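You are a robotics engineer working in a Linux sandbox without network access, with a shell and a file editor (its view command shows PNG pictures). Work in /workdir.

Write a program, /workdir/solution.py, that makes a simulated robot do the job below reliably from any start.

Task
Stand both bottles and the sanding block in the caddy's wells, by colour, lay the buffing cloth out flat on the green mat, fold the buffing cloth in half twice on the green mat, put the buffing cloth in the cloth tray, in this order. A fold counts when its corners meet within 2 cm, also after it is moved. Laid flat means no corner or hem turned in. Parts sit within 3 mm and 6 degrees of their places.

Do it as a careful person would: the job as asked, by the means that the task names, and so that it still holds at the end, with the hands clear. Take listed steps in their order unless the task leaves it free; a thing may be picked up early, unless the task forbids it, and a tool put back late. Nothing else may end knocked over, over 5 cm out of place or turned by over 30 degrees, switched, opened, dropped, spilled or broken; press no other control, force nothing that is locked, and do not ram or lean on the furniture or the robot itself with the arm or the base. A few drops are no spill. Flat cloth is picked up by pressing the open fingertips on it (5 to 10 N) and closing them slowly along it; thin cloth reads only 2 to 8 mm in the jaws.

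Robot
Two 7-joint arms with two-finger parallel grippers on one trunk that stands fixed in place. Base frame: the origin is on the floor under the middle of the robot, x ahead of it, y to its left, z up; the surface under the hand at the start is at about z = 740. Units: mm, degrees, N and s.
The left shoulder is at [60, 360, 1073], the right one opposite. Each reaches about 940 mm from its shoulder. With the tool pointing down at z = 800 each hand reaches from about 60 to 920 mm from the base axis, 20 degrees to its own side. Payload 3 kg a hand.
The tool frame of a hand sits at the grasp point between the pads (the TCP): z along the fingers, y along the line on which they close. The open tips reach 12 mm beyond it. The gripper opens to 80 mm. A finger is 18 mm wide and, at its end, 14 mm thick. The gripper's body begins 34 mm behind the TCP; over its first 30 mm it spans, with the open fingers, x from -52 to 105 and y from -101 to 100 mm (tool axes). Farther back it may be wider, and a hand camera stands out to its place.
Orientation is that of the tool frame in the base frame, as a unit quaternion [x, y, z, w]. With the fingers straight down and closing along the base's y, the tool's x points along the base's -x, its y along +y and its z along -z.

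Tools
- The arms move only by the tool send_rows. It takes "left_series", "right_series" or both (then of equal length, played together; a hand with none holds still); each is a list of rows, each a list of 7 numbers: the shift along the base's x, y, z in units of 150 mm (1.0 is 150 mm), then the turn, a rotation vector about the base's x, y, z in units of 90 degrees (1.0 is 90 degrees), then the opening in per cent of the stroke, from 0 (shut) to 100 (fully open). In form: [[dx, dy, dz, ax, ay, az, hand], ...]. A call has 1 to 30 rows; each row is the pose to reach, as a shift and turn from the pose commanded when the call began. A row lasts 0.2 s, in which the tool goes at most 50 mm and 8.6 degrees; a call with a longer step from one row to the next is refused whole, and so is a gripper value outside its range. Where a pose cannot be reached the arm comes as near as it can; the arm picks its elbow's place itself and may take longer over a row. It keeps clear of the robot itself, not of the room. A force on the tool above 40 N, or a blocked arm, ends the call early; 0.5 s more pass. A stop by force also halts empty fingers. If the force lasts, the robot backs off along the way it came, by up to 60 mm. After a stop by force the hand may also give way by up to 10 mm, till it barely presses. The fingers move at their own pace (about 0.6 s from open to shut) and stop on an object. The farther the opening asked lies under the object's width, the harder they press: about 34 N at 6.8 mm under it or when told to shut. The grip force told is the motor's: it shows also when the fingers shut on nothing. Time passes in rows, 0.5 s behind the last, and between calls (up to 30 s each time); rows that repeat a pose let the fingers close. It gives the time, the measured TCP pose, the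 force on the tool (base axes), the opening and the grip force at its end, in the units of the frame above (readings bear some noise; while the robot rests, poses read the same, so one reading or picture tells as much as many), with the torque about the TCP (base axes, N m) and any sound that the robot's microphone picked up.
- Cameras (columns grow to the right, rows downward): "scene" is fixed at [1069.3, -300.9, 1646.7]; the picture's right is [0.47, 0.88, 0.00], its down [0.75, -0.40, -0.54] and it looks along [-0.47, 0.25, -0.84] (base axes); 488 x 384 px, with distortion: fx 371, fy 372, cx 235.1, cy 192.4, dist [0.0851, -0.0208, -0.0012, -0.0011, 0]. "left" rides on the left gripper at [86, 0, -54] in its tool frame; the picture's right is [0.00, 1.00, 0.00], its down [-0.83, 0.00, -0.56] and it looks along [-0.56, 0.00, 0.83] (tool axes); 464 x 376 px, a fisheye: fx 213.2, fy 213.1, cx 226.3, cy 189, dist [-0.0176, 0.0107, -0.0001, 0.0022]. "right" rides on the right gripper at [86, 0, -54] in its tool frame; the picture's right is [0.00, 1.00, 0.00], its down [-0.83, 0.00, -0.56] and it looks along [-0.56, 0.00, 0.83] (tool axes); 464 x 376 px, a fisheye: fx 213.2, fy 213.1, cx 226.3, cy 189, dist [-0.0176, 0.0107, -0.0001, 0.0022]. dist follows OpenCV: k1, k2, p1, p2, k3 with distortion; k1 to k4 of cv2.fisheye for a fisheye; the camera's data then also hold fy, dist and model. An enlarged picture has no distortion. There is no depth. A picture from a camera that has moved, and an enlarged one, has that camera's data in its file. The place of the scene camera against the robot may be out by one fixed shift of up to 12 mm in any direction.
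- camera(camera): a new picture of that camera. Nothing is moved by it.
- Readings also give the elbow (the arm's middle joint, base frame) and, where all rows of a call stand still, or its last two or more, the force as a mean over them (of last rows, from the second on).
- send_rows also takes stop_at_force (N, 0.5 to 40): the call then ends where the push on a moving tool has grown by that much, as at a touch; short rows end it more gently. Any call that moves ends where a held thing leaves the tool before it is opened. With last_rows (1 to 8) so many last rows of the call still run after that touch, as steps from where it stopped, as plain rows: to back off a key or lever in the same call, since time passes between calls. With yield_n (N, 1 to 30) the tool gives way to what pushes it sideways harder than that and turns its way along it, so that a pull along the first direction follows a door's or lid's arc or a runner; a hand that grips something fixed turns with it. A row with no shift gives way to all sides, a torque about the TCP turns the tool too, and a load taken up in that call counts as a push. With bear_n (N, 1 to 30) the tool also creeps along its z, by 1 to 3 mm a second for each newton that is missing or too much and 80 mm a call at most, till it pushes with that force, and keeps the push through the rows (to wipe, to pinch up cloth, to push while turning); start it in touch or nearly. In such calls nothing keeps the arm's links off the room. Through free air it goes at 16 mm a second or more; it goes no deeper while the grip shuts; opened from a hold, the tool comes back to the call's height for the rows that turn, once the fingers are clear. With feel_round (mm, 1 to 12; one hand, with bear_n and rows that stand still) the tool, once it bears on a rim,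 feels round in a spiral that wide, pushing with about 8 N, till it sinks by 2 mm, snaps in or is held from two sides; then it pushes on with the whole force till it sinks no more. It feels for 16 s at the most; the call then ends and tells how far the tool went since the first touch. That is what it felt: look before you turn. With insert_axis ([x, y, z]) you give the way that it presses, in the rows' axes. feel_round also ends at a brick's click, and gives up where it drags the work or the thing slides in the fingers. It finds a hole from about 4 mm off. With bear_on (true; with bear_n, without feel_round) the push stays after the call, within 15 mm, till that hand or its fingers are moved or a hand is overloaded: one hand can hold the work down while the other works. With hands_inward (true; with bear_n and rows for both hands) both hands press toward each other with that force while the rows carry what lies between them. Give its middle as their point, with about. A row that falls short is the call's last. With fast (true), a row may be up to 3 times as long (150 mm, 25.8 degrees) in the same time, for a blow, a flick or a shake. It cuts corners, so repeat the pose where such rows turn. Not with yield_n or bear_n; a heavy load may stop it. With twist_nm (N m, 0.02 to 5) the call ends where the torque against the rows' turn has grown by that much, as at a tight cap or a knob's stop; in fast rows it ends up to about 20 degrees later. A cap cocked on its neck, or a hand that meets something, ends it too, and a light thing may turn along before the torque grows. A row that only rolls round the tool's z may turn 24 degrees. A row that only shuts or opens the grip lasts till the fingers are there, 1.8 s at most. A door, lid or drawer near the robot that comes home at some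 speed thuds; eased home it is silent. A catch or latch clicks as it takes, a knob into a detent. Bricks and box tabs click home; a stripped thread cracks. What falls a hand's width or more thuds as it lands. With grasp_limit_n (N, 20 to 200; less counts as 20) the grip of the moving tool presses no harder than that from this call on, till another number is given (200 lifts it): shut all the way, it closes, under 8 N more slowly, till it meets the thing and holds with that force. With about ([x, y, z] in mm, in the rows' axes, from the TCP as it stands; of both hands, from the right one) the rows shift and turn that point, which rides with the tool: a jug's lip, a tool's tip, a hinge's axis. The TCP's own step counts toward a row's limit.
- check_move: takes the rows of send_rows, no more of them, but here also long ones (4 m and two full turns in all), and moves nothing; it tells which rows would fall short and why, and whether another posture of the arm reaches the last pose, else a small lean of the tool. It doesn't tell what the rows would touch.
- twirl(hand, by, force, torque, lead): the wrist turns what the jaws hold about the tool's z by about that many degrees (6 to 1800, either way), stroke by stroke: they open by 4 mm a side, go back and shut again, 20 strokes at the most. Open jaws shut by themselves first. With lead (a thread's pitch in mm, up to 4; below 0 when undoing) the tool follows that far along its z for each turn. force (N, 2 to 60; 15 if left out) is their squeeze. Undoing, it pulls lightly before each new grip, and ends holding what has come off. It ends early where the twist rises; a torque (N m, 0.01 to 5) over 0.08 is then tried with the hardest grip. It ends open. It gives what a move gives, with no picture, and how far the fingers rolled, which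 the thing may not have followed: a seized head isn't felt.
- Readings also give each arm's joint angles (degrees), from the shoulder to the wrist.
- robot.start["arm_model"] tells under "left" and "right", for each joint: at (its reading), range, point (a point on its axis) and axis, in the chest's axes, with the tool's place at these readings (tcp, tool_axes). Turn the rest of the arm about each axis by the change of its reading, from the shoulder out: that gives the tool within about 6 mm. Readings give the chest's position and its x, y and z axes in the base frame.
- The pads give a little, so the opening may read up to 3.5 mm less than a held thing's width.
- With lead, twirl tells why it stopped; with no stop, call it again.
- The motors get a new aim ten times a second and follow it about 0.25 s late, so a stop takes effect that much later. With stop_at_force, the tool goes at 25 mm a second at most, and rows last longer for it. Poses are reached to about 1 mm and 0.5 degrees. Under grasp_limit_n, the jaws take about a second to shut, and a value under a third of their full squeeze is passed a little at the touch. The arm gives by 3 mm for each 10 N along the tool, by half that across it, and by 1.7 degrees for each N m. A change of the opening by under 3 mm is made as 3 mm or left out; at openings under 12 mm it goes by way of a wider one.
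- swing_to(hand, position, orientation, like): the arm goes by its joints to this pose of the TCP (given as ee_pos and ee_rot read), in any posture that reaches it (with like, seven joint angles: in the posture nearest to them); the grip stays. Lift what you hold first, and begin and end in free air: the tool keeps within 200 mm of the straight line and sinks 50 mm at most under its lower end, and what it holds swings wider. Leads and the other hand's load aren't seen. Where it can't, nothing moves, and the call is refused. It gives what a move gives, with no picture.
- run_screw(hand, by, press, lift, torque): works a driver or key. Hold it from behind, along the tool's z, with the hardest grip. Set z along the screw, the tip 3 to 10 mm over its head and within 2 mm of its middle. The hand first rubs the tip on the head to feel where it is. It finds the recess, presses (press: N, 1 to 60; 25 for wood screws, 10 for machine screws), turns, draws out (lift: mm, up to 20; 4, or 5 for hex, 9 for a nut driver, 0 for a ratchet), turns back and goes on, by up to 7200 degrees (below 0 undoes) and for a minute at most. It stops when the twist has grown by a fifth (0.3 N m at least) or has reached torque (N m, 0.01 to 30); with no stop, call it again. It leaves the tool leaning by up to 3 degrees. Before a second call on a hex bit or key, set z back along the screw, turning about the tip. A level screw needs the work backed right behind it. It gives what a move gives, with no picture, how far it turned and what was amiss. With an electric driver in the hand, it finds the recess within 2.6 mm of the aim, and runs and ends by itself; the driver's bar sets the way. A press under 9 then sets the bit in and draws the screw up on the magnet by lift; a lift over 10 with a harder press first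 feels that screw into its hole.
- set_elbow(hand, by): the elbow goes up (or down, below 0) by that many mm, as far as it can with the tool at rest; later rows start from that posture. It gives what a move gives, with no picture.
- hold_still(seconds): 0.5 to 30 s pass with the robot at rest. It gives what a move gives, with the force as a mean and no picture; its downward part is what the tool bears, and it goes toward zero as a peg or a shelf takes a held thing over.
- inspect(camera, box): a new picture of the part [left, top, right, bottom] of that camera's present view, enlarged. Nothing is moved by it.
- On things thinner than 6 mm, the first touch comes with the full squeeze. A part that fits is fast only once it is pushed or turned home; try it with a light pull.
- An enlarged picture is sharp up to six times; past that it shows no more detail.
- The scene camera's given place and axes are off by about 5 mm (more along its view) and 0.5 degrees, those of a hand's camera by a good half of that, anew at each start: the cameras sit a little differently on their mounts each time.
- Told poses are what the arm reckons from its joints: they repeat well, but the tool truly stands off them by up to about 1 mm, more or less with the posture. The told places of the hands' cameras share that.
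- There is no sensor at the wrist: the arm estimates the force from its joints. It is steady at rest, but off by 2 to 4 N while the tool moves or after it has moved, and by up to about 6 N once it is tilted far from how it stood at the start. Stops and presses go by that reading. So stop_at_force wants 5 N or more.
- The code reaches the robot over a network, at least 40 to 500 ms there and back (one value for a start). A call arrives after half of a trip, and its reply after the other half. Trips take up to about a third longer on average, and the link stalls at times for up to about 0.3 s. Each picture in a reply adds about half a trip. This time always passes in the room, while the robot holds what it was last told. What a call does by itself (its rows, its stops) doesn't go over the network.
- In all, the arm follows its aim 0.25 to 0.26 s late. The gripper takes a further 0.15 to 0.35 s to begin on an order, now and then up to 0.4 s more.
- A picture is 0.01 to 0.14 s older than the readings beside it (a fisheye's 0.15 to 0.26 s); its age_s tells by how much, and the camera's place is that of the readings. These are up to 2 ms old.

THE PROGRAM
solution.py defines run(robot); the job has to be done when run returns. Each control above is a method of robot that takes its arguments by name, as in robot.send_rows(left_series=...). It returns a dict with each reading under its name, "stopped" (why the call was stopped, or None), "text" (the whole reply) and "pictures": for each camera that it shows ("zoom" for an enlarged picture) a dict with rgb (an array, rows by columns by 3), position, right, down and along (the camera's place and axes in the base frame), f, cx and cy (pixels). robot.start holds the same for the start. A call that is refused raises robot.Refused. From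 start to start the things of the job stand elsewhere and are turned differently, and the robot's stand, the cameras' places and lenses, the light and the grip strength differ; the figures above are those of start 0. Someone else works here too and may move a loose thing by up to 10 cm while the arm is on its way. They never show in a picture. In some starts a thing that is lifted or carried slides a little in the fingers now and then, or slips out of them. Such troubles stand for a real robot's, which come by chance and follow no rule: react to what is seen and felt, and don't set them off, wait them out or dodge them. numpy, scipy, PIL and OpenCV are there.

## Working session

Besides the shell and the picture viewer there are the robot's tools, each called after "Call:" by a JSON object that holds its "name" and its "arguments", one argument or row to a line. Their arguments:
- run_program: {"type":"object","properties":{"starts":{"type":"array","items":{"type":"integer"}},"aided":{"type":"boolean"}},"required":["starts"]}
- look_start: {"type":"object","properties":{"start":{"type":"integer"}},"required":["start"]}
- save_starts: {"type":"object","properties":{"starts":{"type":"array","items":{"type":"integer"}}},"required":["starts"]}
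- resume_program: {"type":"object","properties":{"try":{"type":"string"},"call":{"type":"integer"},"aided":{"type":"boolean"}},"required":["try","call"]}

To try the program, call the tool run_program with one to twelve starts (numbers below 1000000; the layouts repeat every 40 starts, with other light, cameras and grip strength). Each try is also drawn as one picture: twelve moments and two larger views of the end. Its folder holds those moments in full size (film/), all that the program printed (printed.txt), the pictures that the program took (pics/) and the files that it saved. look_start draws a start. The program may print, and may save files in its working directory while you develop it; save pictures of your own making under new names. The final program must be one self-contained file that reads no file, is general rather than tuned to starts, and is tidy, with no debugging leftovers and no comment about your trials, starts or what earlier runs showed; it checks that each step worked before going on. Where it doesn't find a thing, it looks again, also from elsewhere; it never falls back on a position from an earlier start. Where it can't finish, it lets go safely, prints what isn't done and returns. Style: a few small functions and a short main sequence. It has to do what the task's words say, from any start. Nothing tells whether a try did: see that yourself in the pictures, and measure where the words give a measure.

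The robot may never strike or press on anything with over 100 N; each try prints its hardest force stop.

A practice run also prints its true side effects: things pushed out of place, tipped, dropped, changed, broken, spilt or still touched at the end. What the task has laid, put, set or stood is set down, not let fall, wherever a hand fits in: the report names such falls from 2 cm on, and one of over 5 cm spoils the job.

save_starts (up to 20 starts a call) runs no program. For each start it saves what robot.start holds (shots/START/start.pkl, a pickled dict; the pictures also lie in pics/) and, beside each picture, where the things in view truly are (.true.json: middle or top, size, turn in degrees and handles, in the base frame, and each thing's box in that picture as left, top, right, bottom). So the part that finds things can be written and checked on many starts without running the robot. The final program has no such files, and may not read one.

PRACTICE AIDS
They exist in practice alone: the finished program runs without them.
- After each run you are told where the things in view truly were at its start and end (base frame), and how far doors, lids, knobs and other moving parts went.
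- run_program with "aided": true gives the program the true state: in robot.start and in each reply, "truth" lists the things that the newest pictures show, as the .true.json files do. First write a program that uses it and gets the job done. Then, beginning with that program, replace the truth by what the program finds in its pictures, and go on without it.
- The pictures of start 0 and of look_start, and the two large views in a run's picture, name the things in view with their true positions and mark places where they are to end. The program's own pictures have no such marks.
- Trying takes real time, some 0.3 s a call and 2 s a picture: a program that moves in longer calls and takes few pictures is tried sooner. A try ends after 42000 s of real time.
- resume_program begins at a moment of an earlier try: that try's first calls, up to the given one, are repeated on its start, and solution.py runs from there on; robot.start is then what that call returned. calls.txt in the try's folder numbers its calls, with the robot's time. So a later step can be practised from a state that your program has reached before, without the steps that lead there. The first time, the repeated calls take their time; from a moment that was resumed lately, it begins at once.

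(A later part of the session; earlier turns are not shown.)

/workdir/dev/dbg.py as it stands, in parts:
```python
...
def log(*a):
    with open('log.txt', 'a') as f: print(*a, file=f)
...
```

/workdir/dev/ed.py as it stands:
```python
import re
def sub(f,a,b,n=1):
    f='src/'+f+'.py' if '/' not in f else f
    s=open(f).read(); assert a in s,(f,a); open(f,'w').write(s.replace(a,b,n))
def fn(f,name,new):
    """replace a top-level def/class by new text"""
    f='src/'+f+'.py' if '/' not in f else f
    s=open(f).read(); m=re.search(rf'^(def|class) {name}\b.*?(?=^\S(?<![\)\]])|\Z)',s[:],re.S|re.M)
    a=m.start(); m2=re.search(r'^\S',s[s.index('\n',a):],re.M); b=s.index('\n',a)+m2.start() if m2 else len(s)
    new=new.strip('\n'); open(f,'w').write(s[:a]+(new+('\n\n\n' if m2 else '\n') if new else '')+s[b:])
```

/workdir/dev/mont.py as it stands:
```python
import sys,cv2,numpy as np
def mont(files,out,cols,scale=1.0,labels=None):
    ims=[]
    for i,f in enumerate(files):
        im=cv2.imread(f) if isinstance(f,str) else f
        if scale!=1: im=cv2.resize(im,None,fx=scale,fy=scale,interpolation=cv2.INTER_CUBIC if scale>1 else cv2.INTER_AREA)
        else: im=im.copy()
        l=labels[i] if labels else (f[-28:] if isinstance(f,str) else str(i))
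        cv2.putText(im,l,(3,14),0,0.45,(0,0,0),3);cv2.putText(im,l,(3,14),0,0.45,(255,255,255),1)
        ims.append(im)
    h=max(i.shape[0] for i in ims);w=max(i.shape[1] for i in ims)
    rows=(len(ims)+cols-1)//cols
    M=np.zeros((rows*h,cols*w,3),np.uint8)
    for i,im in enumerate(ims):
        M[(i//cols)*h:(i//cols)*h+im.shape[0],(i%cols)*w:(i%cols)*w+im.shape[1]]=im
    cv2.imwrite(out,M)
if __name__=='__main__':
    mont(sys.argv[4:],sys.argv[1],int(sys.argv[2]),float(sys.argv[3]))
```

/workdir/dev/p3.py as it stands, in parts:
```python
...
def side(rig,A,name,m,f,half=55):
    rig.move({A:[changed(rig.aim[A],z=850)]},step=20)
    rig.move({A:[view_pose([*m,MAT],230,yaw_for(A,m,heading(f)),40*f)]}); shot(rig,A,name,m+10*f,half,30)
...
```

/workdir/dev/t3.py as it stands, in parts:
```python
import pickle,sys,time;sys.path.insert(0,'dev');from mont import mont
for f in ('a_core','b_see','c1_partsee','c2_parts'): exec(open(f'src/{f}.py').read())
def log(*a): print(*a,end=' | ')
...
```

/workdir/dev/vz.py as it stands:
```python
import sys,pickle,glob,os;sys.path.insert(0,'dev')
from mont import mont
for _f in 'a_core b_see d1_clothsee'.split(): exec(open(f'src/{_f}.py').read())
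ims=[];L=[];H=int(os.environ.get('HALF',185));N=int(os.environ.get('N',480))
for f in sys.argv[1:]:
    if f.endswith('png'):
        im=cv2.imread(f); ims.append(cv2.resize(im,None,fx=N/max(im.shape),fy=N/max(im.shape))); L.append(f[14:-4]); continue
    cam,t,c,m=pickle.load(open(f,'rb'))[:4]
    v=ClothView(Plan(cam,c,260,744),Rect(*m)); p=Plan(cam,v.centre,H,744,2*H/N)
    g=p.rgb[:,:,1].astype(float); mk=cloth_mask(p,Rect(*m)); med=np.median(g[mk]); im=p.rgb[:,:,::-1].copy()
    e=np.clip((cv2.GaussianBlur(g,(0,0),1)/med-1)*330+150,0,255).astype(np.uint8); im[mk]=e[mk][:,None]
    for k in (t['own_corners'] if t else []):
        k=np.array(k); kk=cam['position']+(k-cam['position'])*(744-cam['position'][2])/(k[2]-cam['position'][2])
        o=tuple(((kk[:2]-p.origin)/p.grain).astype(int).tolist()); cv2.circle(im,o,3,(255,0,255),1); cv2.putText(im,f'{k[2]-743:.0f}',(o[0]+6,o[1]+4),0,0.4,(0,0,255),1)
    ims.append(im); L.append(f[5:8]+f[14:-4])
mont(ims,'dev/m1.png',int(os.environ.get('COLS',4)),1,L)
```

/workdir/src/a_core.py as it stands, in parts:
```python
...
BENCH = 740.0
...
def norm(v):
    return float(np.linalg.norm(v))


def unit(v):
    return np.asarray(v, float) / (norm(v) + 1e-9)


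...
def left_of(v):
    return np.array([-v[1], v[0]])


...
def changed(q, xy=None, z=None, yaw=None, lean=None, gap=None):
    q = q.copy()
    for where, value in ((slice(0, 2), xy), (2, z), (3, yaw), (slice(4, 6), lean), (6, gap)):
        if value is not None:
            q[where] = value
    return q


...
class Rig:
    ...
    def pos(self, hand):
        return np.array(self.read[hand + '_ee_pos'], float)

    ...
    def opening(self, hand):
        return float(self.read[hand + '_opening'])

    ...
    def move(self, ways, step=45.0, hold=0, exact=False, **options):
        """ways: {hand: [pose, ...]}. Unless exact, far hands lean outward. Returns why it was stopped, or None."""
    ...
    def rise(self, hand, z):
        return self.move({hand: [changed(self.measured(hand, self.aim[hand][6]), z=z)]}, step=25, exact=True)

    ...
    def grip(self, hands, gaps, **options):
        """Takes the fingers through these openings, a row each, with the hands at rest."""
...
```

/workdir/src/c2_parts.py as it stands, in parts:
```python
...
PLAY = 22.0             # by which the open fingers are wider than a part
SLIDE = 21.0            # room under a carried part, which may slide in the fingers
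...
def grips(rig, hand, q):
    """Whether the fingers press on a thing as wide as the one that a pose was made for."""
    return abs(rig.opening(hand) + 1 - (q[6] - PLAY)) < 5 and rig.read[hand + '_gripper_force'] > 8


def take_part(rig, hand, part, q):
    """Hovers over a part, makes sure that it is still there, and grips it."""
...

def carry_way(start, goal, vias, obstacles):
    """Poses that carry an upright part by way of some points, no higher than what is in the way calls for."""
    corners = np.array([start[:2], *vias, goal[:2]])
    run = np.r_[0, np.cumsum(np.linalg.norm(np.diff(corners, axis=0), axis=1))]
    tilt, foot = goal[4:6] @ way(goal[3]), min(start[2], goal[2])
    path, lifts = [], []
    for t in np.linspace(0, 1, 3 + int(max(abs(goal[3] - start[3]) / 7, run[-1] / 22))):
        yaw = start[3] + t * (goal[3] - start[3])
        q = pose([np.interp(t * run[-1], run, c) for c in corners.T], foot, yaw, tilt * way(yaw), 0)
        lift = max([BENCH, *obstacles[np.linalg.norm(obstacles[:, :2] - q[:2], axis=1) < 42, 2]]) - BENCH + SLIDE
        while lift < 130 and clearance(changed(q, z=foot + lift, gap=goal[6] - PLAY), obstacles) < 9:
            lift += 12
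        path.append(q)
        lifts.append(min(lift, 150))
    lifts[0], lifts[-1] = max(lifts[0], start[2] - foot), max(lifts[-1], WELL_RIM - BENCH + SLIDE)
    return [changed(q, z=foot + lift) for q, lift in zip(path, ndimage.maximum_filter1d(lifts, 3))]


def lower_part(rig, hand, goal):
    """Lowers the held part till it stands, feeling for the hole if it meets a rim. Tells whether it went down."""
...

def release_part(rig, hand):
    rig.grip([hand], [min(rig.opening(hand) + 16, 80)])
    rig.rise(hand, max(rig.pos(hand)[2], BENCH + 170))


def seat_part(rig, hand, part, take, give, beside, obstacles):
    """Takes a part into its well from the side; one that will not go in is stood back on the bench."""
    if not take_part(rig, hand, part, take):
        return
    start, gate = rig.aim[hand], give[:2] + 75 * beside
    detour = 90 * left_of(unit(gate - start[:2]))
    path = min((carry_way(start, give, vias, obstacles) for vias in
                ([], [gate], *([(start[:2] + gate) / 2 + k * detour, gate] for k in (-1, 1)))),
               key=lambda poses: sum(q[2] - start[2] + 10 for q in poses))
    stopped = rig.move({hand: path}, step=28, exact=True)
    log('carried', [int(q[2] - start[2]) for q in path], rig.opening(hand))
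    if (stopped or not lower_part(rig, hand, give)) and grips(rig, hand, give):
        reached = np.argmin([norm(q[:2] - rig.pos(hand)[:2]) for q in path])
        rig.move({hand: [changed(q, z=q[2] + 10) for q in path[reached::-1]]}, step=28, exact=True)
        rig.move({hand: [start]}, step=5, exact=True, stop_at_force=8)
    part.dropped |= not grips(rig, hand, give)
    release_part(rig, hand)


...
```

View /workdir/dev/m1.png

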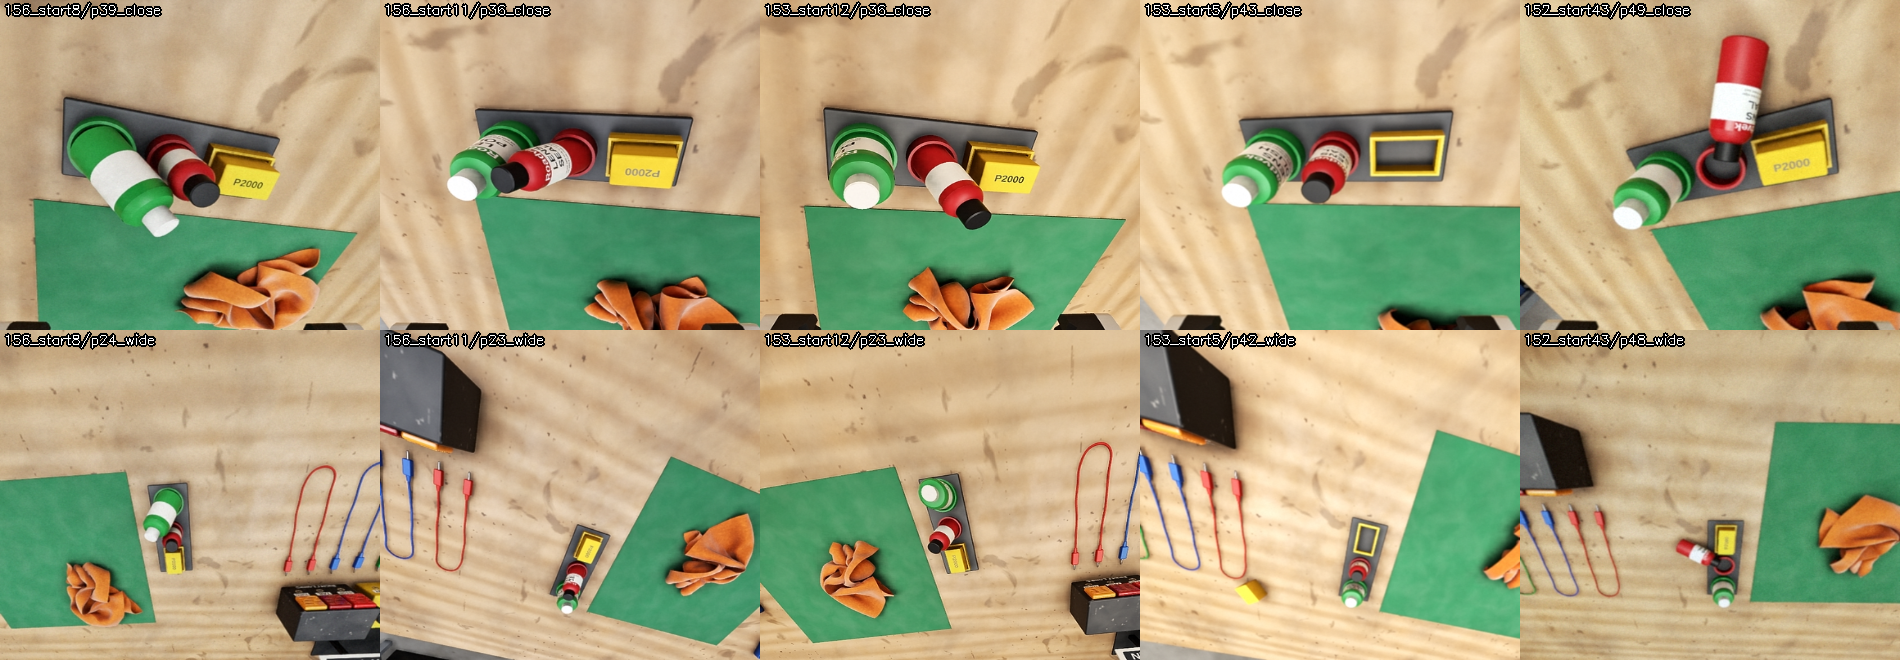

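```bash
cd /workdir && python3 - <<'E'
import sys; sys.path.insert(0,'dev')
from ed import *
sub('c2_parts','''def carry_way(start, goal, vias, obstacles):''','''def carry_way(shape, start, goal, vias, obstacles):''')
sub('c2_parts','''    path, lifts = [], []
''','''    path, lifts, berth = [], [], np.linalg.norm(shape.body[:, :2], axis=1).max() + 12
''')
sub('c2_parts','axis=1) < 42, 2]','axis=1) < berth, 2]')
fn('c2_parts','seat_part','''def seat_part(rig, hand, part, take, give, beside, obstacles):
    """Takes a part into its well from the side. One that has slid in the fingers or will not go in is stood back on the bench."""
    if not take_part(rig, hand, part, take):
        return
    start, gate = rig.aim[hand], give[:2] + 75 * beside
    detour = 90 * left_of(unit(gate - start[:2]))
    path = min((carry_way(part.shape, start, give, vias, obstacles) for vias in
                ([], [gate], *([(start[:2] + gate) / 2 + k * detour, gate] for k in (-1, 1)))),
               key=lambda poses: sum(q[2] - start[2] + 10 for q in poses))
    stopped = rig.move({hand: path}, step=28, exact=True)
    log('carried', [int(q[2] - start[2]) for q in path], rig.opening(hand))
    if (stopped or not grips(rig, hand, give) or not lower_part(rig, hand, give)) and rig.opening(hand) > 15:
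        reached = np.argmin([norm(q[:2] - rig.pos(hand)[:2]) for q in path])
        rig.move({hand: [changed(q, z=q[2] + SLIDE) for q in path[reached::-1]]}, step=28, exact=True)
        rig.move({hand: [start]}, step=5, exact=True, stop_at_force=8)
    part.dropped |= not grips(rig, hand, give)
    release_part(rig, hand, give)
''')
fn('c2_parts','release_part','''def release_part(rig, hand, q):
    rig.grip([hand], [min(max(rig.opening(hand), q[6] - PLAY - 3) + 16, 80)])
    rig.rise(hand, max(rig.pos(hand)[2], BENCH + 170))
''')
sub('c2_parts','''        release_part(rig, hand)
''','''        release_part(rig, hand, give)
''')
E
cat src/f_spread.py; for s in 3 5; do grep -E '  -> |RESULT smooth' runs/156_start$s/log.txt | cut -c1-70 | tr '\n' ';' ; echo; done
```

```text
# ---------------------------------------------------------------- spreading the cloth

TIP_GAP = 56.0          # opening for a pinch at a point of the outline
HEM_GAP, HEM_DEPTH = 38.0, 1.3      # scoop at a hem
END = 16                # from a corner to the middle of a scoop, along the hem
SPARE = 42              # the same for a whole hem: a grip would leave the corners curled
WIDTH = CLOTH - 2 * SPARE


class Hem:
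    """A straight stretch of the outline that begins at a corner, with the two points at which it would be lifted.
    The side runs anticlockwise if sense is 1."""

    def __init__(self, side, sense, length, whole, cost):
        self.holds = a, b = side[[SPARE, length - SPARE] if whole else [END, length - (END if length > 110 else 8)]]
        self.tip, self.whole, self.cost, self.spots = side[0], whole, cost, None
        self.middle, self.width, self.inward = (a + b) / 2, norm(b - a), sense * left_of(unit(b - a))
        self.angle = 90 + wrap(heading(b - a) - 90, 180)
        self.facing = np.sign(-self.inward @ left_of(way(self.angle)))


def likely_hems(view, quad):
    """The sides of a cloth that is nearly open; else the straight edges that cast little shadow, unlike folds."""
    if quad.matches(CLOTH - 6, CLOTH - 6, 32):
        for i in range(4):
            a, b = quad.corners[i - 1], quad.corners[i]
            length = int(norm(b - a))
            side = view.outline[np.linalg.norm(np.linspace(a, b, length)[:, None] - view.outline, axis=2).argmin(1)]
            yield Hem(side, 1, length, True, 60 + 2 * (CLOTH - length + norm(side[0] - a) + norm(side[-1] - b)))
    for corner, k in itertools.product(view.corners, (0, 1)):
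        side = corner.sides[k]
        far = min(view.corners, key=lambda c: norm(c.tip - side[:int(CLOTH)][-1]))
        span = norm(far.tip - corner.tip)
        bulge = np.abs((side[:int(span) + 1] - corner.tip) @ left_of(unit(far.tip - corner.tip))).max()
        whole = CLOTH - 24 < span < CLOTH + 12 and bulge < 16
        length = int(span) if whole else min(corner.lengths[k], int(CLOTH))
        light = corner.lights[k][8:max(length - 15, 25)].mean()
        if length >= 100 and light > 0.885 and (corner.doubt < 60 or length > 200):
            cost = 0.6 * (CLOTH - length) + 1500 * max(0, 0.95 - light) + corner.doubt + (far.doubt if whole else 80)
            yield Hem(side, 1 - 2 * k, length, whole, cost)


def step_cost(mat, points):
    """What it costs to have fingertips slide where they could catch the mat's edge."""
    return np.interp(mat.inset(points), (-60, -42, 12, 28), (0, 40, 40, 0)).sum()


def hem_grasp(mat, obstacles, middle, inward, width):
    """The cost and the poses, if there are any, of a scoop with both hands at a hem; they tilt along it where that helps."""
    angle, best = 90 + wrap(heading(inward), 180), (200, None)
    for tilt in (0, 7, -7, 16, -16, 26, -26):
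        if best[0] > 25 + abs(tilt):
            spots = pair_poses(middle + (HEM_GAP - SHY) * inward, MAT + 15, angle, width, tilt * way(angle))
            cost = max(strain({h: scooping(q, inward, HEM_DEPTH, gap) for h, q in spots.items()}, obstacles, True)
                       for gap in (HEM_GAP, 0))
            best = (cost + abs(tilt), spots) if cost < min(130, best[0] - abs(tilt)) else best
    return best[0] + step_cost(mat, [middle + s * width / 2 * way(angle) for s in (1, -1)]), best[1]


def hem_options(mat, view, obstacles):
    for hem in likely_hems(view, Quad(view.outline)):
        cost, hem.spots = hem_grasp(mat, obstacles, hem.middle, hem.inward, hem.width)
        if hem.spots:
            yield cost + hem.cost, hem


def trail_stations(centre, lead, angle, drag, width):
    """Lays a cloth that hangs by its hem, from the lower edge on. Dragging that edge unrolls what is tucked under it."""
    return [pair_poses(centre + run * lead, MAT + z, angle, width) for run, z in
            ((-150 - drag, 320), (-150 - drag, 285), (-125 - drag, 255), (112, 22))]


def overhang(mat, centre, angle, size):
    """How far a rectangle of cloth would stick out over the mat's edge; below zero it lies within."""
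    return -mat.inset(put(box_body(*size, 0, 0), [*centre, 0, angle])[:, :2]).min()


def easiest_lay(lays, width, obstacles):
    return min(((cost + sum(strain(s, obstacles) for s in trail_stations(*lay, width)[::3]), lay) for cost, lay in lays), key=first)


def next_hem_cost(mat, obstacles, centre, out):
    """How hard it would be to take the hem on one side of a cloth that lies open round a point."""
    aside = np.abs(mat.local(put(box_body(CLOTH, CLOTH, 0, 0), [*centre, 0, heading(out)])[:, :2])[:, 1]).max()
    return (1.5 * hem_grasp(mat, obstacles, centre + (HALF + 10) * out, -out, WIDTH)[0] + max(0, aside - 200)
            + 0.1 * norm(centre - mat.centre))


def square_lays(mat, hem):
    """Ways to lay the cloth out on the mat by a whole hem, the same side up."""
    for angle, u, v, drag in itertools.product(mat.angle + np.arange(30, 151, 15), (0, -15, -30), (-35, 0, 35), (10, 35, 70)):
        if 40 < angle < 140:
            cost = np.interp(overhang(mat, mat.at(u, v), angle, (CLOTH, CLOTH)), (-40, -10, 10, 100), (0, 25, 130, 300))
            yield cost + 0.5 * (70 - drag), (mat.at(u, v), hem.facing * left_of(way(angle)), angle, drag)


def turning_lays(mat, obstacles):
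    """Ways to lay the cloth by a whole hem so that the opposite hem can be taken next."""
    for angle, u, v in itertools.product(mat.angle + np.array([75, 90, 105]), (0, -15, -110, -140), (-50, -25, 0, 25, 50)):
        yield next_hem_cost(mat, obstacles, mat.at(u, v), way(angle + 90)), (mat.at(u, v), way(angle - 90), angle, 70)


def slanting_lays(mat, obstacles, hem):
    """Ways to lay the cloth by part of a hem so that the held corner's other hem, which hangs straight, can be taken next."""
    for angle, u, v in itertools.product((38, 52, 128, 142), (0, -50, -100, -140), (-40, 0, 40)):
        out = way(angle) * np.sign((hem.holds[0] - hem.middle) @ way(hem.angle))
        cost = next_hem_cost(mat, obstacles, mat.at(u, v), out)
        for side in (1, -1):
            yield cost + 40 * (side != hem.facing), (mat.at(u, v) + (HALF - norm(hem.tip - hem.middle)) * out, side * left_of(way(angle)), angle, 25)


def trail_by_hem(rig, hem, centre, lead, angle, drag):
    """Scoops up a hem at two points, lifts the cloth clear and lays it down again."""
    lift = [pair_poses(hem.middle + 60 * hem.inward, MAT + 150, hem.angle, hem.width),
            *swing(hem.middle + 90 * hem.inward, hem.angle, centre - (150 + drag) * lead, angle, MAT + 320, hem.width)]
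    return (scoop_old(rig, hem.spots, hem.inward, HEM_DEPTH, HEM_GAP) and carry(rig, lift, step=35, hold=5)
            and carry(rig, trail_stations(centre, lead, angle, drag, hem.width)[1:]))


def lane_cost(mat, obstacles, centre, angle):
    """How hard it would be to take the hems that may show once the cloth is drawn out along a line."""
    cost = 2 * max(0, np.abs(mat.local([centre + s * 200 * way(angle) for s in (1, -1)])[:, 1]).max() - 185)
    cost += 4 * max(0, 125 - np.linalg.norm(obstacles - [*(centre + 180 * way(angle)), MAT + 90], axis=1).min())
    for side, (run, slant, length, chance) in itertools.product((1, -1), ((-190, 45, 130, 0.4), (190, 165, CLOTH, 0.2))):
        along = way(angle + side * slant)
        middle = centre + run * way(angle) + length / 2 * along
        cost += chance * hem_grasp(mat, obstacles, middle, side * np.sign(run) * left_of(along), min(length - 2 * END, WIDTH))[0]
    return cost + 0.1 * norm(centre - mat.centre)


def tip_options(mat, view, obstacles, lane, variant):
    """Ways to lift the cloth by one point of its outline and to draw it along a lane, so that its farthest corner
    trails behind. The variants differ in how it is pinched and how it is turned as it hangs."""
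    lead = way(lane[1])
    start = lane[0] - 210 * lead
    for c, hand, flip in itertools.product(view.corners, HANDS, (0, 180)):
        turn = flip + 90 * (variant % 2)
        xy = c.tip + (np.clip(20 / np.tan(np.radians(c.sharpness / 2)), 20, 35) if variant % 2 else 22) * c.inward
        yaw = yaw_for(hand, xy, heading(c.inward) + turn)
        cost, spot = min(((awkwardness(hand, q, obstacles) + norm(q[4:6]), q) for q in
                          (resting(pose(xy, 0, yaw, tilt * way(yaw), TIP_GAP), MAT) for tilt in (0, 20, -20))), key=first)
        top = pose(start, MAT + 440, yaw_for(hand, lane[0], heading(-lead) + turn + 55 * (variant // 2 % 3)), gap=0)
        path = [changed(spot, xy=xy + 60 * c.inward, z=MAT + 260, gap=0), top, changed(top, z=top[2] - 45),
                changed(top, xy=start + 50 * lead, z=top[2] - 85), changed(top, xy=start + 390 * lead, z=MAT + 35)]
        cost += sum(strain({hand: q}, obstacles) + max(0, -SIDE[hand] * q[1] - 100) for q in path[1::3]) + step_cost(mat, [xy])
        yield cost - norm(c.tip - view.centre) + max(0, c.sharpness - 90) - 300 * np.mean(c.light), (hand, spot, path)


def trail_by_tip(rig, hand, spot, path):
    stations = [{hand: q} for q in path]
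    return pinch(rig, {hand: spot}, 10) and carry(rig, stations[:2], step=45, hold=5) and carry(rig, stations[2:])


def lies_flat(mat, view):
    on_mat = np.mean(mat.inset(view.plan.points[view.mask.ravel(), :2]) > 0)
    return Quad(view.outline).matches(CLOTH, CLOTH, 14) and min(on_mat, view.area / CLOTH ** 2) > 0.965


def flaws(view, quad):
    """The blunt corners and rolled hems of an open cloth: a point of the edge and the way inward for each."""
    found = [(c, quad.inward(c)) for c in quad.corners if np.linalg.norm(view.outline - c, axis=1).min() > 8]
    curls = view.curls()
    for i in np.argsort(-curls)[:np.sum(curls > 0.2)]:
        middle = min(quad.middles, key=lambda m: norm(m - view.outline[i]))
        inward = unit(quad.centre - middle)
        edge = middle + np.clip((view.outline[i] - middle) @ left_of(inward), 26 - HALF, HALF - 26) * left_of(inward)
        if all(norm(edge - other) > 60 for other, _ in found):
            found.append((edge, inward))
    return found[:4]


def smooth_out(rig, mat, tray, view):
    """Smooths the edges of a cloth that is nearly flat. Returns a new view of it."""
    for again in (False, True):
        quad = Quad(view.outline)
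        dbg_smooth(rig, view, quad)
        if not (quad.matches(CLOTH - 6, CLOTH - 6, 32) and flaws(view, quad)) or again and lies_flat(mat, view):
            break
        for edge, inward in flaws(view, quad):
            smooth(rig, edge, inward, HEM_DEPTH)
        view = find_cloth(rig, mat, tray)
        dbg(rig, 'topc', view)
    return view


def spread_cloth(rig, mat, tray, corner=None):
    """Lifts and lays the cloth till it lies flat on the mat. A folded cloth is first taken at its open corner.
    Returns its sides."""
    obstacles = rig.obstacles
    lanes = sorted(((mat.at(u, v), mat.angle + turn) for u in (0, -60, -120, -170) for v in (-50, 0, 50)
                    for turn in range(-90, 91, 30)), key=lambda lane: lane_cost(mat, obstacles, *lane))
    missed, by_tip, by_hem, by_whole = [], 0, 0 if corner is None else 9, 0

    def penalty(xy):
        return 170 * sum(norm(xy[:2] - m[:2]) < 45 for m in missed) + (0 if corner is None or by_tip else 9 * norm(xy[:2] - corner))

    for attempt in range(45):
        view = find_cloth(rig, mat, tray)
        dbg(rig, 'top', view)
        view = smooth_out(rig, mat, tray, view)
        if lies_flat(mat, view):
            return Quad(view.outline)
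        cost, hem = min(((c + penalty(h.middle), h) for c, h in hem_options(mat, view, obstacles)), key=first, default=(np.inf, None))
        by_hem += 1
        if cost > 330 + 5 * attempt or by_hem > (8 if view.area > 0.8 * CLOTH ** 2 else 3):
            lane = lanes[by_tip % 3]
            hand, spot, path = min(tip_options(mat, view, obstacles, lane, by_tip), key=lambda o: o[0] + penalty(o[1][1]))[1]
            log('  -> tip', '.', mat.local(lane[0]).round(), round(lane[1] - mat.angle))
            done, place, by_tip, by_hem, by_whole = trail_by_tip(rig, hand, spot, path), spot, by_tip + 1, 0, 0
        else:
            by_whole = (by_whole + 1) % 4 if hem.whole else 0
            lays = turning_lays(mat, obstacles) if by_whole else slanting_lays(mat, obstacles, hem)
            if by_whole % 2:
                lays = itertools.chain(square_lays(mat, hem), ((c + (600 if hem.facing > 0 else 80), lay) for c, lay in lays))
            c2, lay = easiest_lay(lays, hem.width, obstacles)
            log('  ->', ('slant', 'SQUARE', 'turn', 'SQUARE')[by_whole], f'{cost:.0f}w{hem.width:.0f}', hem.middle.round(), round(hem.angle), round(c2), mat.local(lay[0]).round(), round(heading(lay[1])), round(lay[2]), lay[3])
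            done, place = trail_by_hem(rig, hem, *lay), hem.middle
        held = [rig.pos(h)[:2] for h in HANDS if rig.aim[h][6] < 1]
        if done:
            let_go(rig, [h for h in HANDS if rig.aim[h][6] < 1])
        missed = (held if by_hem == 0 and by_tip % 4 != 1 else []) if done else missed + [place]
        put_down(rig, mat)
    raise Failed('the cloth does not lie flat')
  -> tip . [0. 0.] 30;  -> tip . [ 0. 50.] 30;  -> tip . [0. 0.] -30;  -> tip . [0. 0.] 30;  -> slant 245w146 [549. -24.] 89 112 [-66.  -9.] -142 128 25;  -> tip . [ 0. 50.] 30;  -> tip . [0. 0.] -30;  -> tip . [0. 0.] 30;  -> tip . [ 0. 50.] 30;  -> tip . [0. 0.] -30;  -> tip . [0. 0.] 30;  -> tip . [ 0. 50.] 30;  -> tip . [0. 0.] -30;  -> tip . [0. 0.] 30;  -> tip . [ 0. 50.] 30;  -> tip . [0. 0.] -30;  -> tip . [0. 0.] 30;  -> tip . [ 0. 50.] 30;  -> tip . [0. 0.] -30;  -> tip . [0. 0.] 30;  -> tip . [ 0. 50.] 30;
  -> tip . [-120.   50.] -30;  -> tip . [0. 0.] 30;  -> tip . [-120.    0.] -30;  -> tip . [-120.   50.] -30;  -> tip . [0. 0.] 30;  -> tip . [-120.    0.] -30;  -> tip . [-120.   50.] -30;  -> tip . [0. 0.] 30;  -> tip . [-120.    0.] -30;  -> tip . [-120.   50.] -30;  -> tip . [0. 0.] 30;  -> tip . [-120.    0.] -30;  -> tip . [-120.   50.] -30;  -> slant 261w143 [472. 165.] 105 120 [-95.   1.] 128 38 25;  -> SQUARE 70w198 [666.  94.] 124 9 [0. 0.] -4 86 70;RESULT smooth 4 curl 0.31 area 0.959 11 10 0.95 759.0 d27 @ 288;RESULT smooth 4 curl 0.37 area 0.960 9 6 0.94 758.0 d28 @ 316;  -> turn 76w194 [534.  53.] 86 16 [0. 0.] -4 86 70;RESULT smooth 4 curl 0.72 area 0.982 6 10 0.94 760.0 d30 @ 362;
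```

```bash
cd /workdir && HALF=225 N=270 COLS=7 python3 dev/vz.py $(ls runs/156_start3/d*_top.pkl | head -21 | tail -19) $(ls runs/156_start5/d*_top*.pkl | head -17|tail -16); cat src/d1_clothsee.py | sed -n 1,125p
```

```text
# ---------------------------------------------------------------- seeing the cloth

def cloth_mask(plan, mat):
    """The largest orange patch of a map; on the mat, all that is not green belongs to it."""
    hue, sat, val = hsv(cv2.GaussianBlur(plan.rgb, (0, 0), 0.7))
    hue = np.where((val > 0.97) & (hue > 30), np.maximum(hue - 14, 30), hue)      # clipped red looks yellower
    orange = np.where((hue > 8) & (hue < 40) & (val > 0.08) & plan.seen, sat - 0.015 * (hue - 30), 0)
    labels, count = ndimage.label(ndimage.binary_closing(ndimage.binary_opening(orange > 0.62, iterations=2), iterations=5))
    if not count:
        return labels > 0
    core = labels == 1 + np.argmax(np.bincount(labels.ravel())[1:])
    inset = mat.inset(plan.points[:, :2]).reshape(hue.shape)
    green = ndimage.binary_opening((hue > 90) & (hue < 190) & (sat > 0.25) & (inset > -12))
    on_mat = np.zeros(hue.shape, np.uint8)
    if green.any():
        cv2.fillConvexPoly(on_mat, cv2.convexHull(cv2.findNonZero(green.astype(np.uint8))), 1)
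    on_mat = ndimage.binary_erosion(on_mat, iterations=2) | (inset > 10)
    pale = on_mat & ((hue < 70) | (hue > 340)) & (val > 0.12) & (sat > 0.12) & plan.seen
    return ndimage.binary_fill_holes(ndimage.binary_dilation(core, iterations=40, mask=pale | (orange > 0.56)))


def outline_of(plan, mask):
    """The mask's border, anticlockwise, a point every millimetre."""
    found = cv2.findContours(mask.astype(np.uint8), cv2.RETR_EXTERNAL, cv2.CHAIN_APPROX_NONE)[0]
    points = ndimage.gaussian_filter1d(plan.place(max(found, key=len)), 1.5, axis=0, mode='wrap')
    if cv2.contourArea(points.astype(np.float32), True) < 0:
        points = points[::-1]
    points = np.vstack([points, points[:1]])
    run = np.r_[0, np.cumsum(np.linalg.norm(np.diff(points, axis=0), axis=1))]
    return np.stack([np.interp(np.arange(0, run[-1]), run, c) for c in points.T], 1)


def fit_line(points):
    middle = points.mean(0)
    direction = np.linalg.svd(points - middle, full_matrices=False)[2][0]
    return middle, direction * np.sign(direction @ (points[-1] - points[0]))


def straight_run(points, slack=3.5):
    """How many of the points, from the first on, lie along one line."""
    count = 25
    while count + 5 < len(points):
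        middle, direction = fit_line(points[6:count + 5])
        if np.abs((points[6:count + 5] - middle) @ left_of(direction)).max() > slack + count / 100:
            break
        count += 5
    return count


class Corner:
    """A convex point of the outline, with the two edges that leave it."""

    def __init__(self, view, index, sharpness):
        ring = np.roll(view.outline, -index, axis=0)
        self.tip, self.sharpness = ring[0], sharpness
        self.sides = (ring, np.roll(ring[::-1], 1, axis=0))
        self.lengths = [straight_run(side[:340]) for side in self.sides]
        self.ways = [fit_line(side[6:min(n, 70)])[1] for side, n in zip(self.sides, self.lengths)]
        self.angle = (heading(self.ways[1]) - heading(self.ways[0])) % 360
        self.inward = unit(self.ways[0] + self.ways[1])
        self.lights = [np.roll(view.light, -index)[::sign] for sign in (1, -1)]
        self.light = [light[8:max(n - 15, 25)].mean() for light, n in zip(self.lights, self.lengths)]
        self.doubt = min(60, 2 * max(0, abs(self.angle - 90) - 6, sharpness - 105) + 600 * max(0, 0.92 - min(self.light)))


class ClothView:
    """The cloth as seen from above."""

    def __init__(self, plan, mat):
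        self.plan, self.mask = plan, cloth_mask(plan, mat)
        self.area = self.mask.sum() * plan.grain ** 2
        if self.area < 3000:
            raise Failed('the cloth is not in view')
        self.centre = np.array([plan.x[self.mask].mean(), plan.y[self.mask].mean()])
        self.outline = outline_of(plan, self.mask)
        self.whole = ndimage.binary_erosion(plan.seen, iterations=8)[self.mask].all()
        ahead, behind = (np.roll(self.outline, n, axis=0) - self.outline for n in (-14, 14))
        chord = ahead - behind
        self.normal = chord[:, ::-1] * [1, -1] / np.linalg.norm(chord, axis=1, keepdims=True)
        value = cv2.GaussianBlur(plan.rgb[..., 1].astype(np.float32), (0, 0), 1.5)
        near, far = (plan.sample(value, self.outline + d * self.normal) for d in (6, 22))
        self.light = np.clip(near / np.maximum(far, 1), 0, 1.02)
        angle = np.degrees(np.arctan2(behind[:, 1], behind[:, 0]) - np.arctan2(ahead[:, 1], ahead[:, 0])) % 360
        sharp = (angle == ndimage.minimum_filter1d(angle, 25, mode='wrap')) & (angle < 145)
        self.corners = [Corner(self, i, angle[i]) for i in np.flatnonzero(sharp)]

    def curls(self):
        """How unevenly the cloth is lit just inside each point of its outline, as it is where a hem rolls up."""
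        green, inner = self.plan.rgb[..., 1], ndimage.binary_erosion(self.mask, iterations=3).astype(np.float32)
        fine, broad = (cv2.GaussianBlur(green * inner, (0, 0), s) / (cv2.GaussianBlur(inner, (0, 0), s) + 1e-6) for s in (2, 25))
        band = np.array([self.plan.sample(fine / (broad + 1), self.outline - d * self.normal) for d in range(4, 23, 3)])
        return ndimage.uniform_filter1d(np.maximum(band.max(0), 1) - band.min(0), 11, mode='wrap')


class Quad:
    """Four straight sides fitted to an outline; the corners run anticlockwise from the near right one."""

    def __init__(self, outline):
        box = Rect(*np.array(cv2.minAreaRect(outline.astype(np.float32)), object)[[0, 2, 1]])
        corners = np.array([box.at(*(box.size / 2 * s)) for s in ((-1, -1), (1, -1), (1, 1), (-1, 1))])
        normals, offsets = [], []
        for a, b in zip(corners, np.roll(corners, -1, axis=0)):
            along, across = (outline - (a + b) / 2) @ unit(b - a), (outline - a) @ left_of(unit(b - a))
            near = outline[(np.abs(along) < 0.36 * norm(b - a)) & (across < 35)]
            point, direction = fit_line(near if len(near) > 0.4 * norm(b - a) else np.array([a, b]))
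            normals.append(left_of(direction))
            offsets.append(left_of(direction) @ point)
        self.corners = np.array([np.linalg.lstsq([normals[i - 1], normals[i]], [offsets[i - 1], offsets[i]])[0]
                                 for i in range(4)])
        self.outline, self.centre = outline, self.corners.mean(0)
        self.middles = (self.corners + np.roll(self.corners, -1, axis=0)) / 2
        self.spans = sorted(np.linalg.norm(self.middles[:2] - self.middles[2:], axis=1))
        self.blunt = max(np.linalg.norm(outline - c, axis=1).min() for c in self.corners)
        self.ragged = max(abs(cv2.pointPolygonTest(self.corners.astype(np.float32), p, True)) for p in outline[::3])
        log('  quad', self.corners.round().astype(int).tolist(), np.round(self.spans), round(self.blunt, 1), round(self.ragged, 1))

    def inward(self, xy):
        """The way into the cloth from the corner that is nearest to a point."""
        corners = np.roll(self.corners, -np.linalg.norm(self.corners - xy, axis=1).argmin(), axis=0)
        return unit(unit(corners[1] - corners[0]) + unit(corners[3] - corners[0]))

    def matches(self, short, long, slack):
        return max(*np.abs(np.subtract(self.spans, (short, long))), self.blunt, self.ragged) < slack
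```

View /workdir/dev/m1.png

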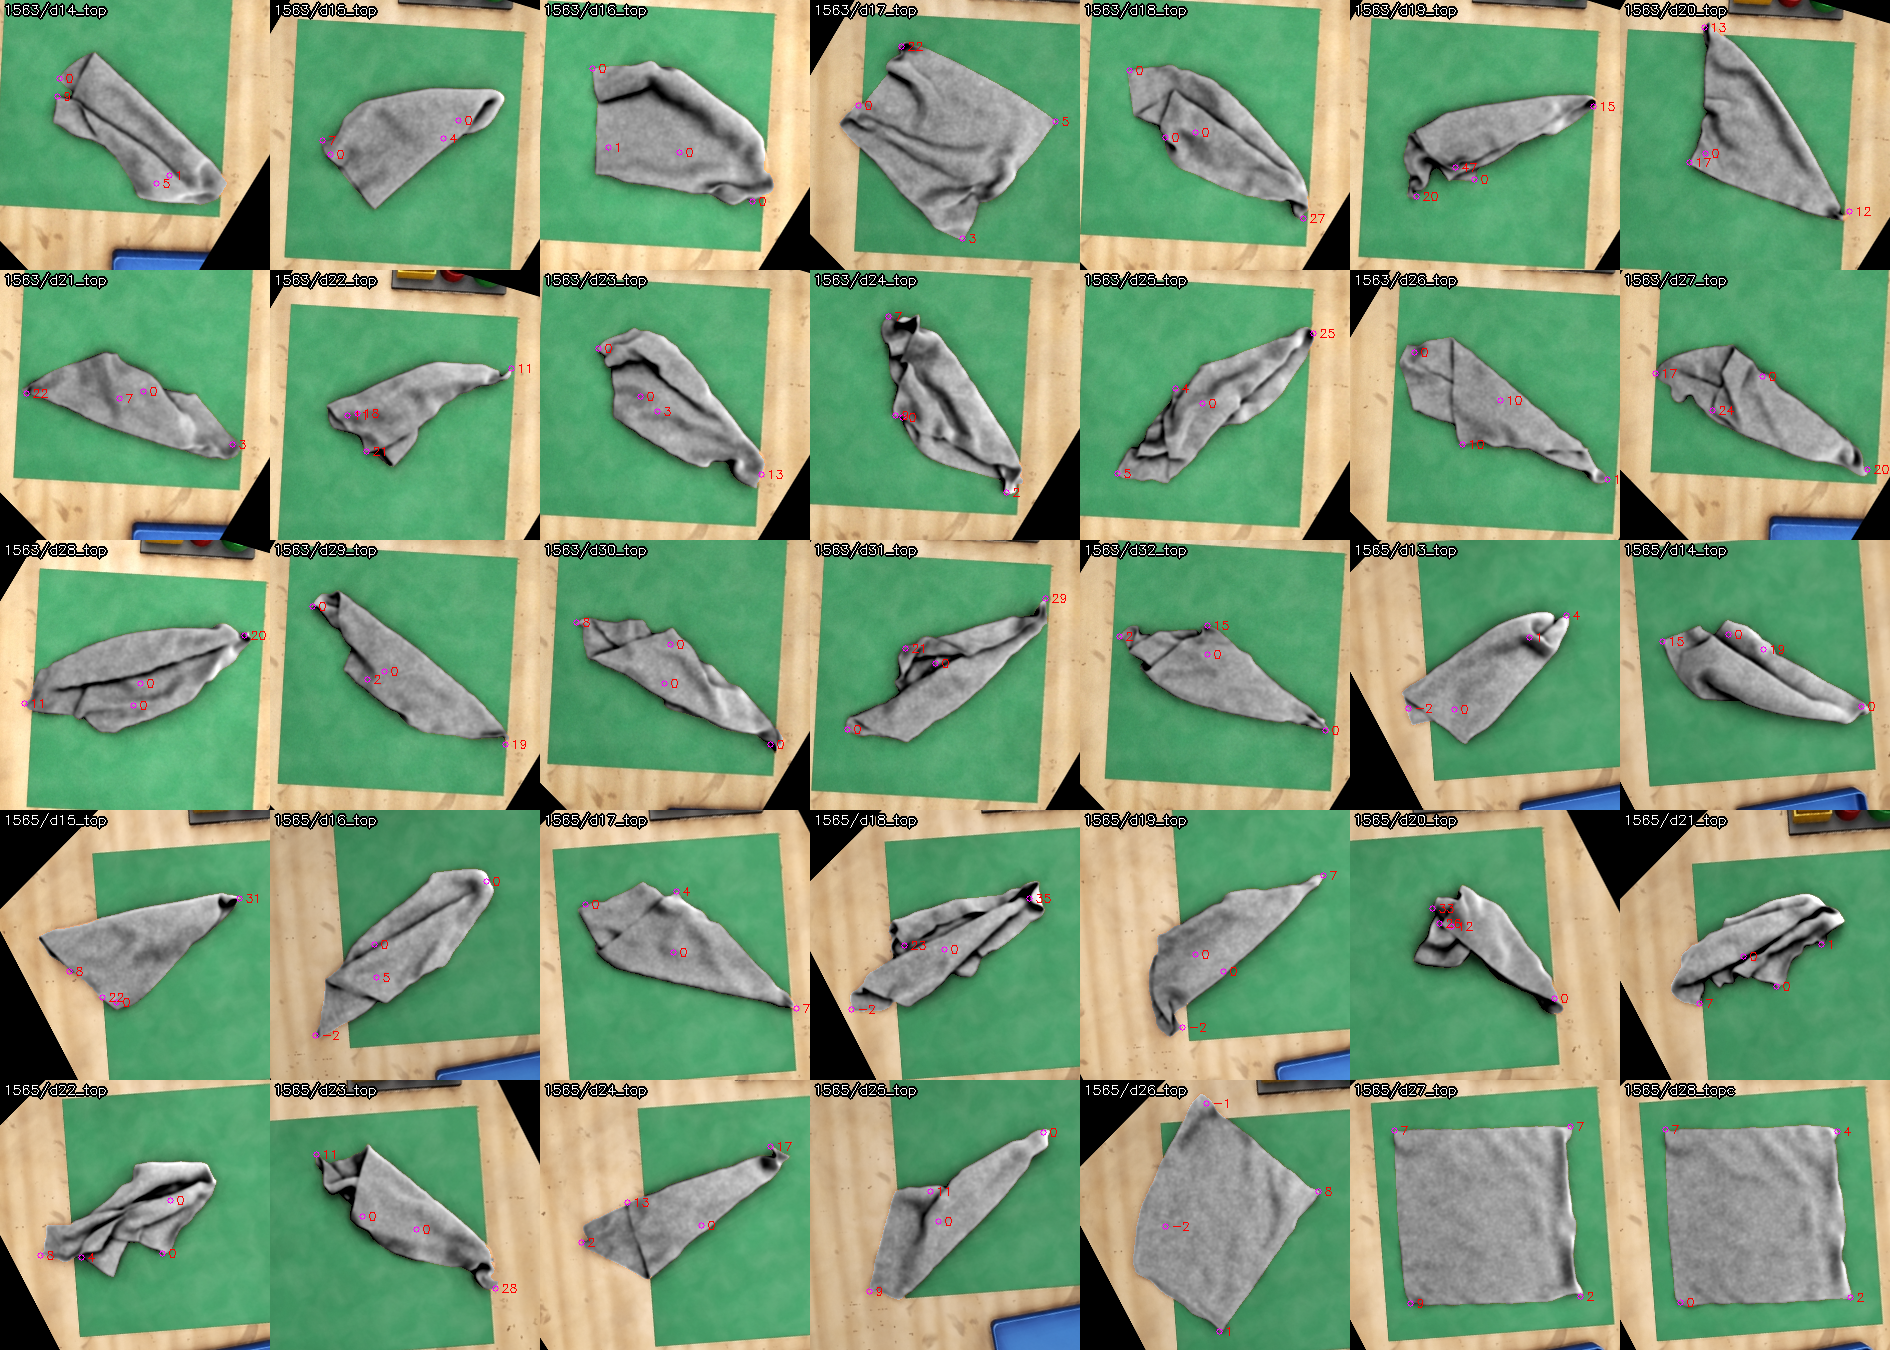

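```bash
cd /workdir && cat dev/n1.py; grep -h -B3 'RESULT fold2' runs/156_*/log.txt | grep -E 'depth|shut' | tr '\n' ' '
```

```text
INSET1=72;END_LANDING=30
def side_pic(rig,hand,xy,name='v'):
    _n[0]+=1; cv2.imwrite(f'd{_n[0]:02d}_{name}.png',picture(rig,hand,put(box_body(200,200,0,70),[*xy,MAT,0]))['rgb'][::-1,::-1,::-1])
def setup(robot):
    rig,mat=begin(robot); side=rig.side=int(np.sign(mat.local(rig.tray.centre)[1]))
    strip=folded_shape(rig,mat,mat.at(-70,0),CLOTH); a,b=strip.corners[[3,0]][::side]; C=corners(rig)
    e=unit(b-a); ia=np.argsort(C[:,:2]@e); top,sec=ia[:2]; bot=[i for i in ia[2:] if (i-top)%2][0]; th=[i for i in ia[2:] if i!=bot][0]
    rig.order=[bot,th,sec,top]; rig.top=[th,sec]
    return rig,mat,strip,C[top,:2],C[bot,:2]
def run(robot):
    rig,mat,strip,a,b=setup(robot); inward=unit(b-a); across=-left_of(inward)*np.sign(inward[1])
    hand='left' if rig.side>0 else 'right'; eye=OTHER[hand]
    start=a+INSET1*across
    q=pose(start+(END_GAP-SHY)*inward,MAT+17,yaw_for(hand,start,heading(inward)+90,180),gap=0)
    scoop(rig,at_edge({hand:q},strip.outline,inward,END_GAP),inward,END_DEPTH,END_GAP)
    mid=b-75*inward+75*across; d=unit(across-0.5*inward)
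    v=view_pose([*mid,MAT],400,yaw_for(eye,mid,heading(d)),slant=52); rig.move({eye:[changed(v,z=1100),v]})
    for run_,z in ((68,50),(105,86),(HALF,100),(195,88),(norm(b-a)-END_LANDING,34)):
        carry(rig,[{hand:changed(q,xy=start+run_*inward,z=MAT+z)}],step=18,exact=True)
        if run_>200: side_pic(rig,eye,mid)
    log('RESULT held',stack(rig,inward,-across),rig.robot.calls)
    rig.grip([hand],[16]); q=rig.aim[hand]
    rig.move({hand:[changed(q,xy=q[:2]+r*inward,z=q[2]+up,gap=gap) for r,up,gap in ((22,0,60),(50,4,60),(65,25,60),(65,70,60))]},step=10)
    side_pic(rig,eye,mid); log('RESULT rel',stack(rig,inward,-across))
    d=unit(across-inward); Stack(rig,b,d,MAT)
    for back,sh in ((8,0.01),(25,25)):
        nudge(rig,corners(rig)[rig.order[3],:2]+back*d,d,-sh*d,MAT) if sh<1 else smooth(rig,corners(rig)[rig.order[3],:2]-6*d,d,SPINE_DEPTH)
        Stack(rig,b,d,MAT)
  depth [1.7] 45.0   shut [11.2] call 262   depth [1.9] 45.0   shut [4.0] call 299   depth [1.9] 45.0   shut [3.5] call 299   depth [1.9] 45.0   shut [3.6] call 236   depth [1.6] 45.0   shut [9.9] call 288   depth [1.6] 45.0   shut [12.2] call 329   depth [1.7] 45.0   shut [9.0] call 255   depth [1.9] 45.0   shut [3.1] call 292 
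```

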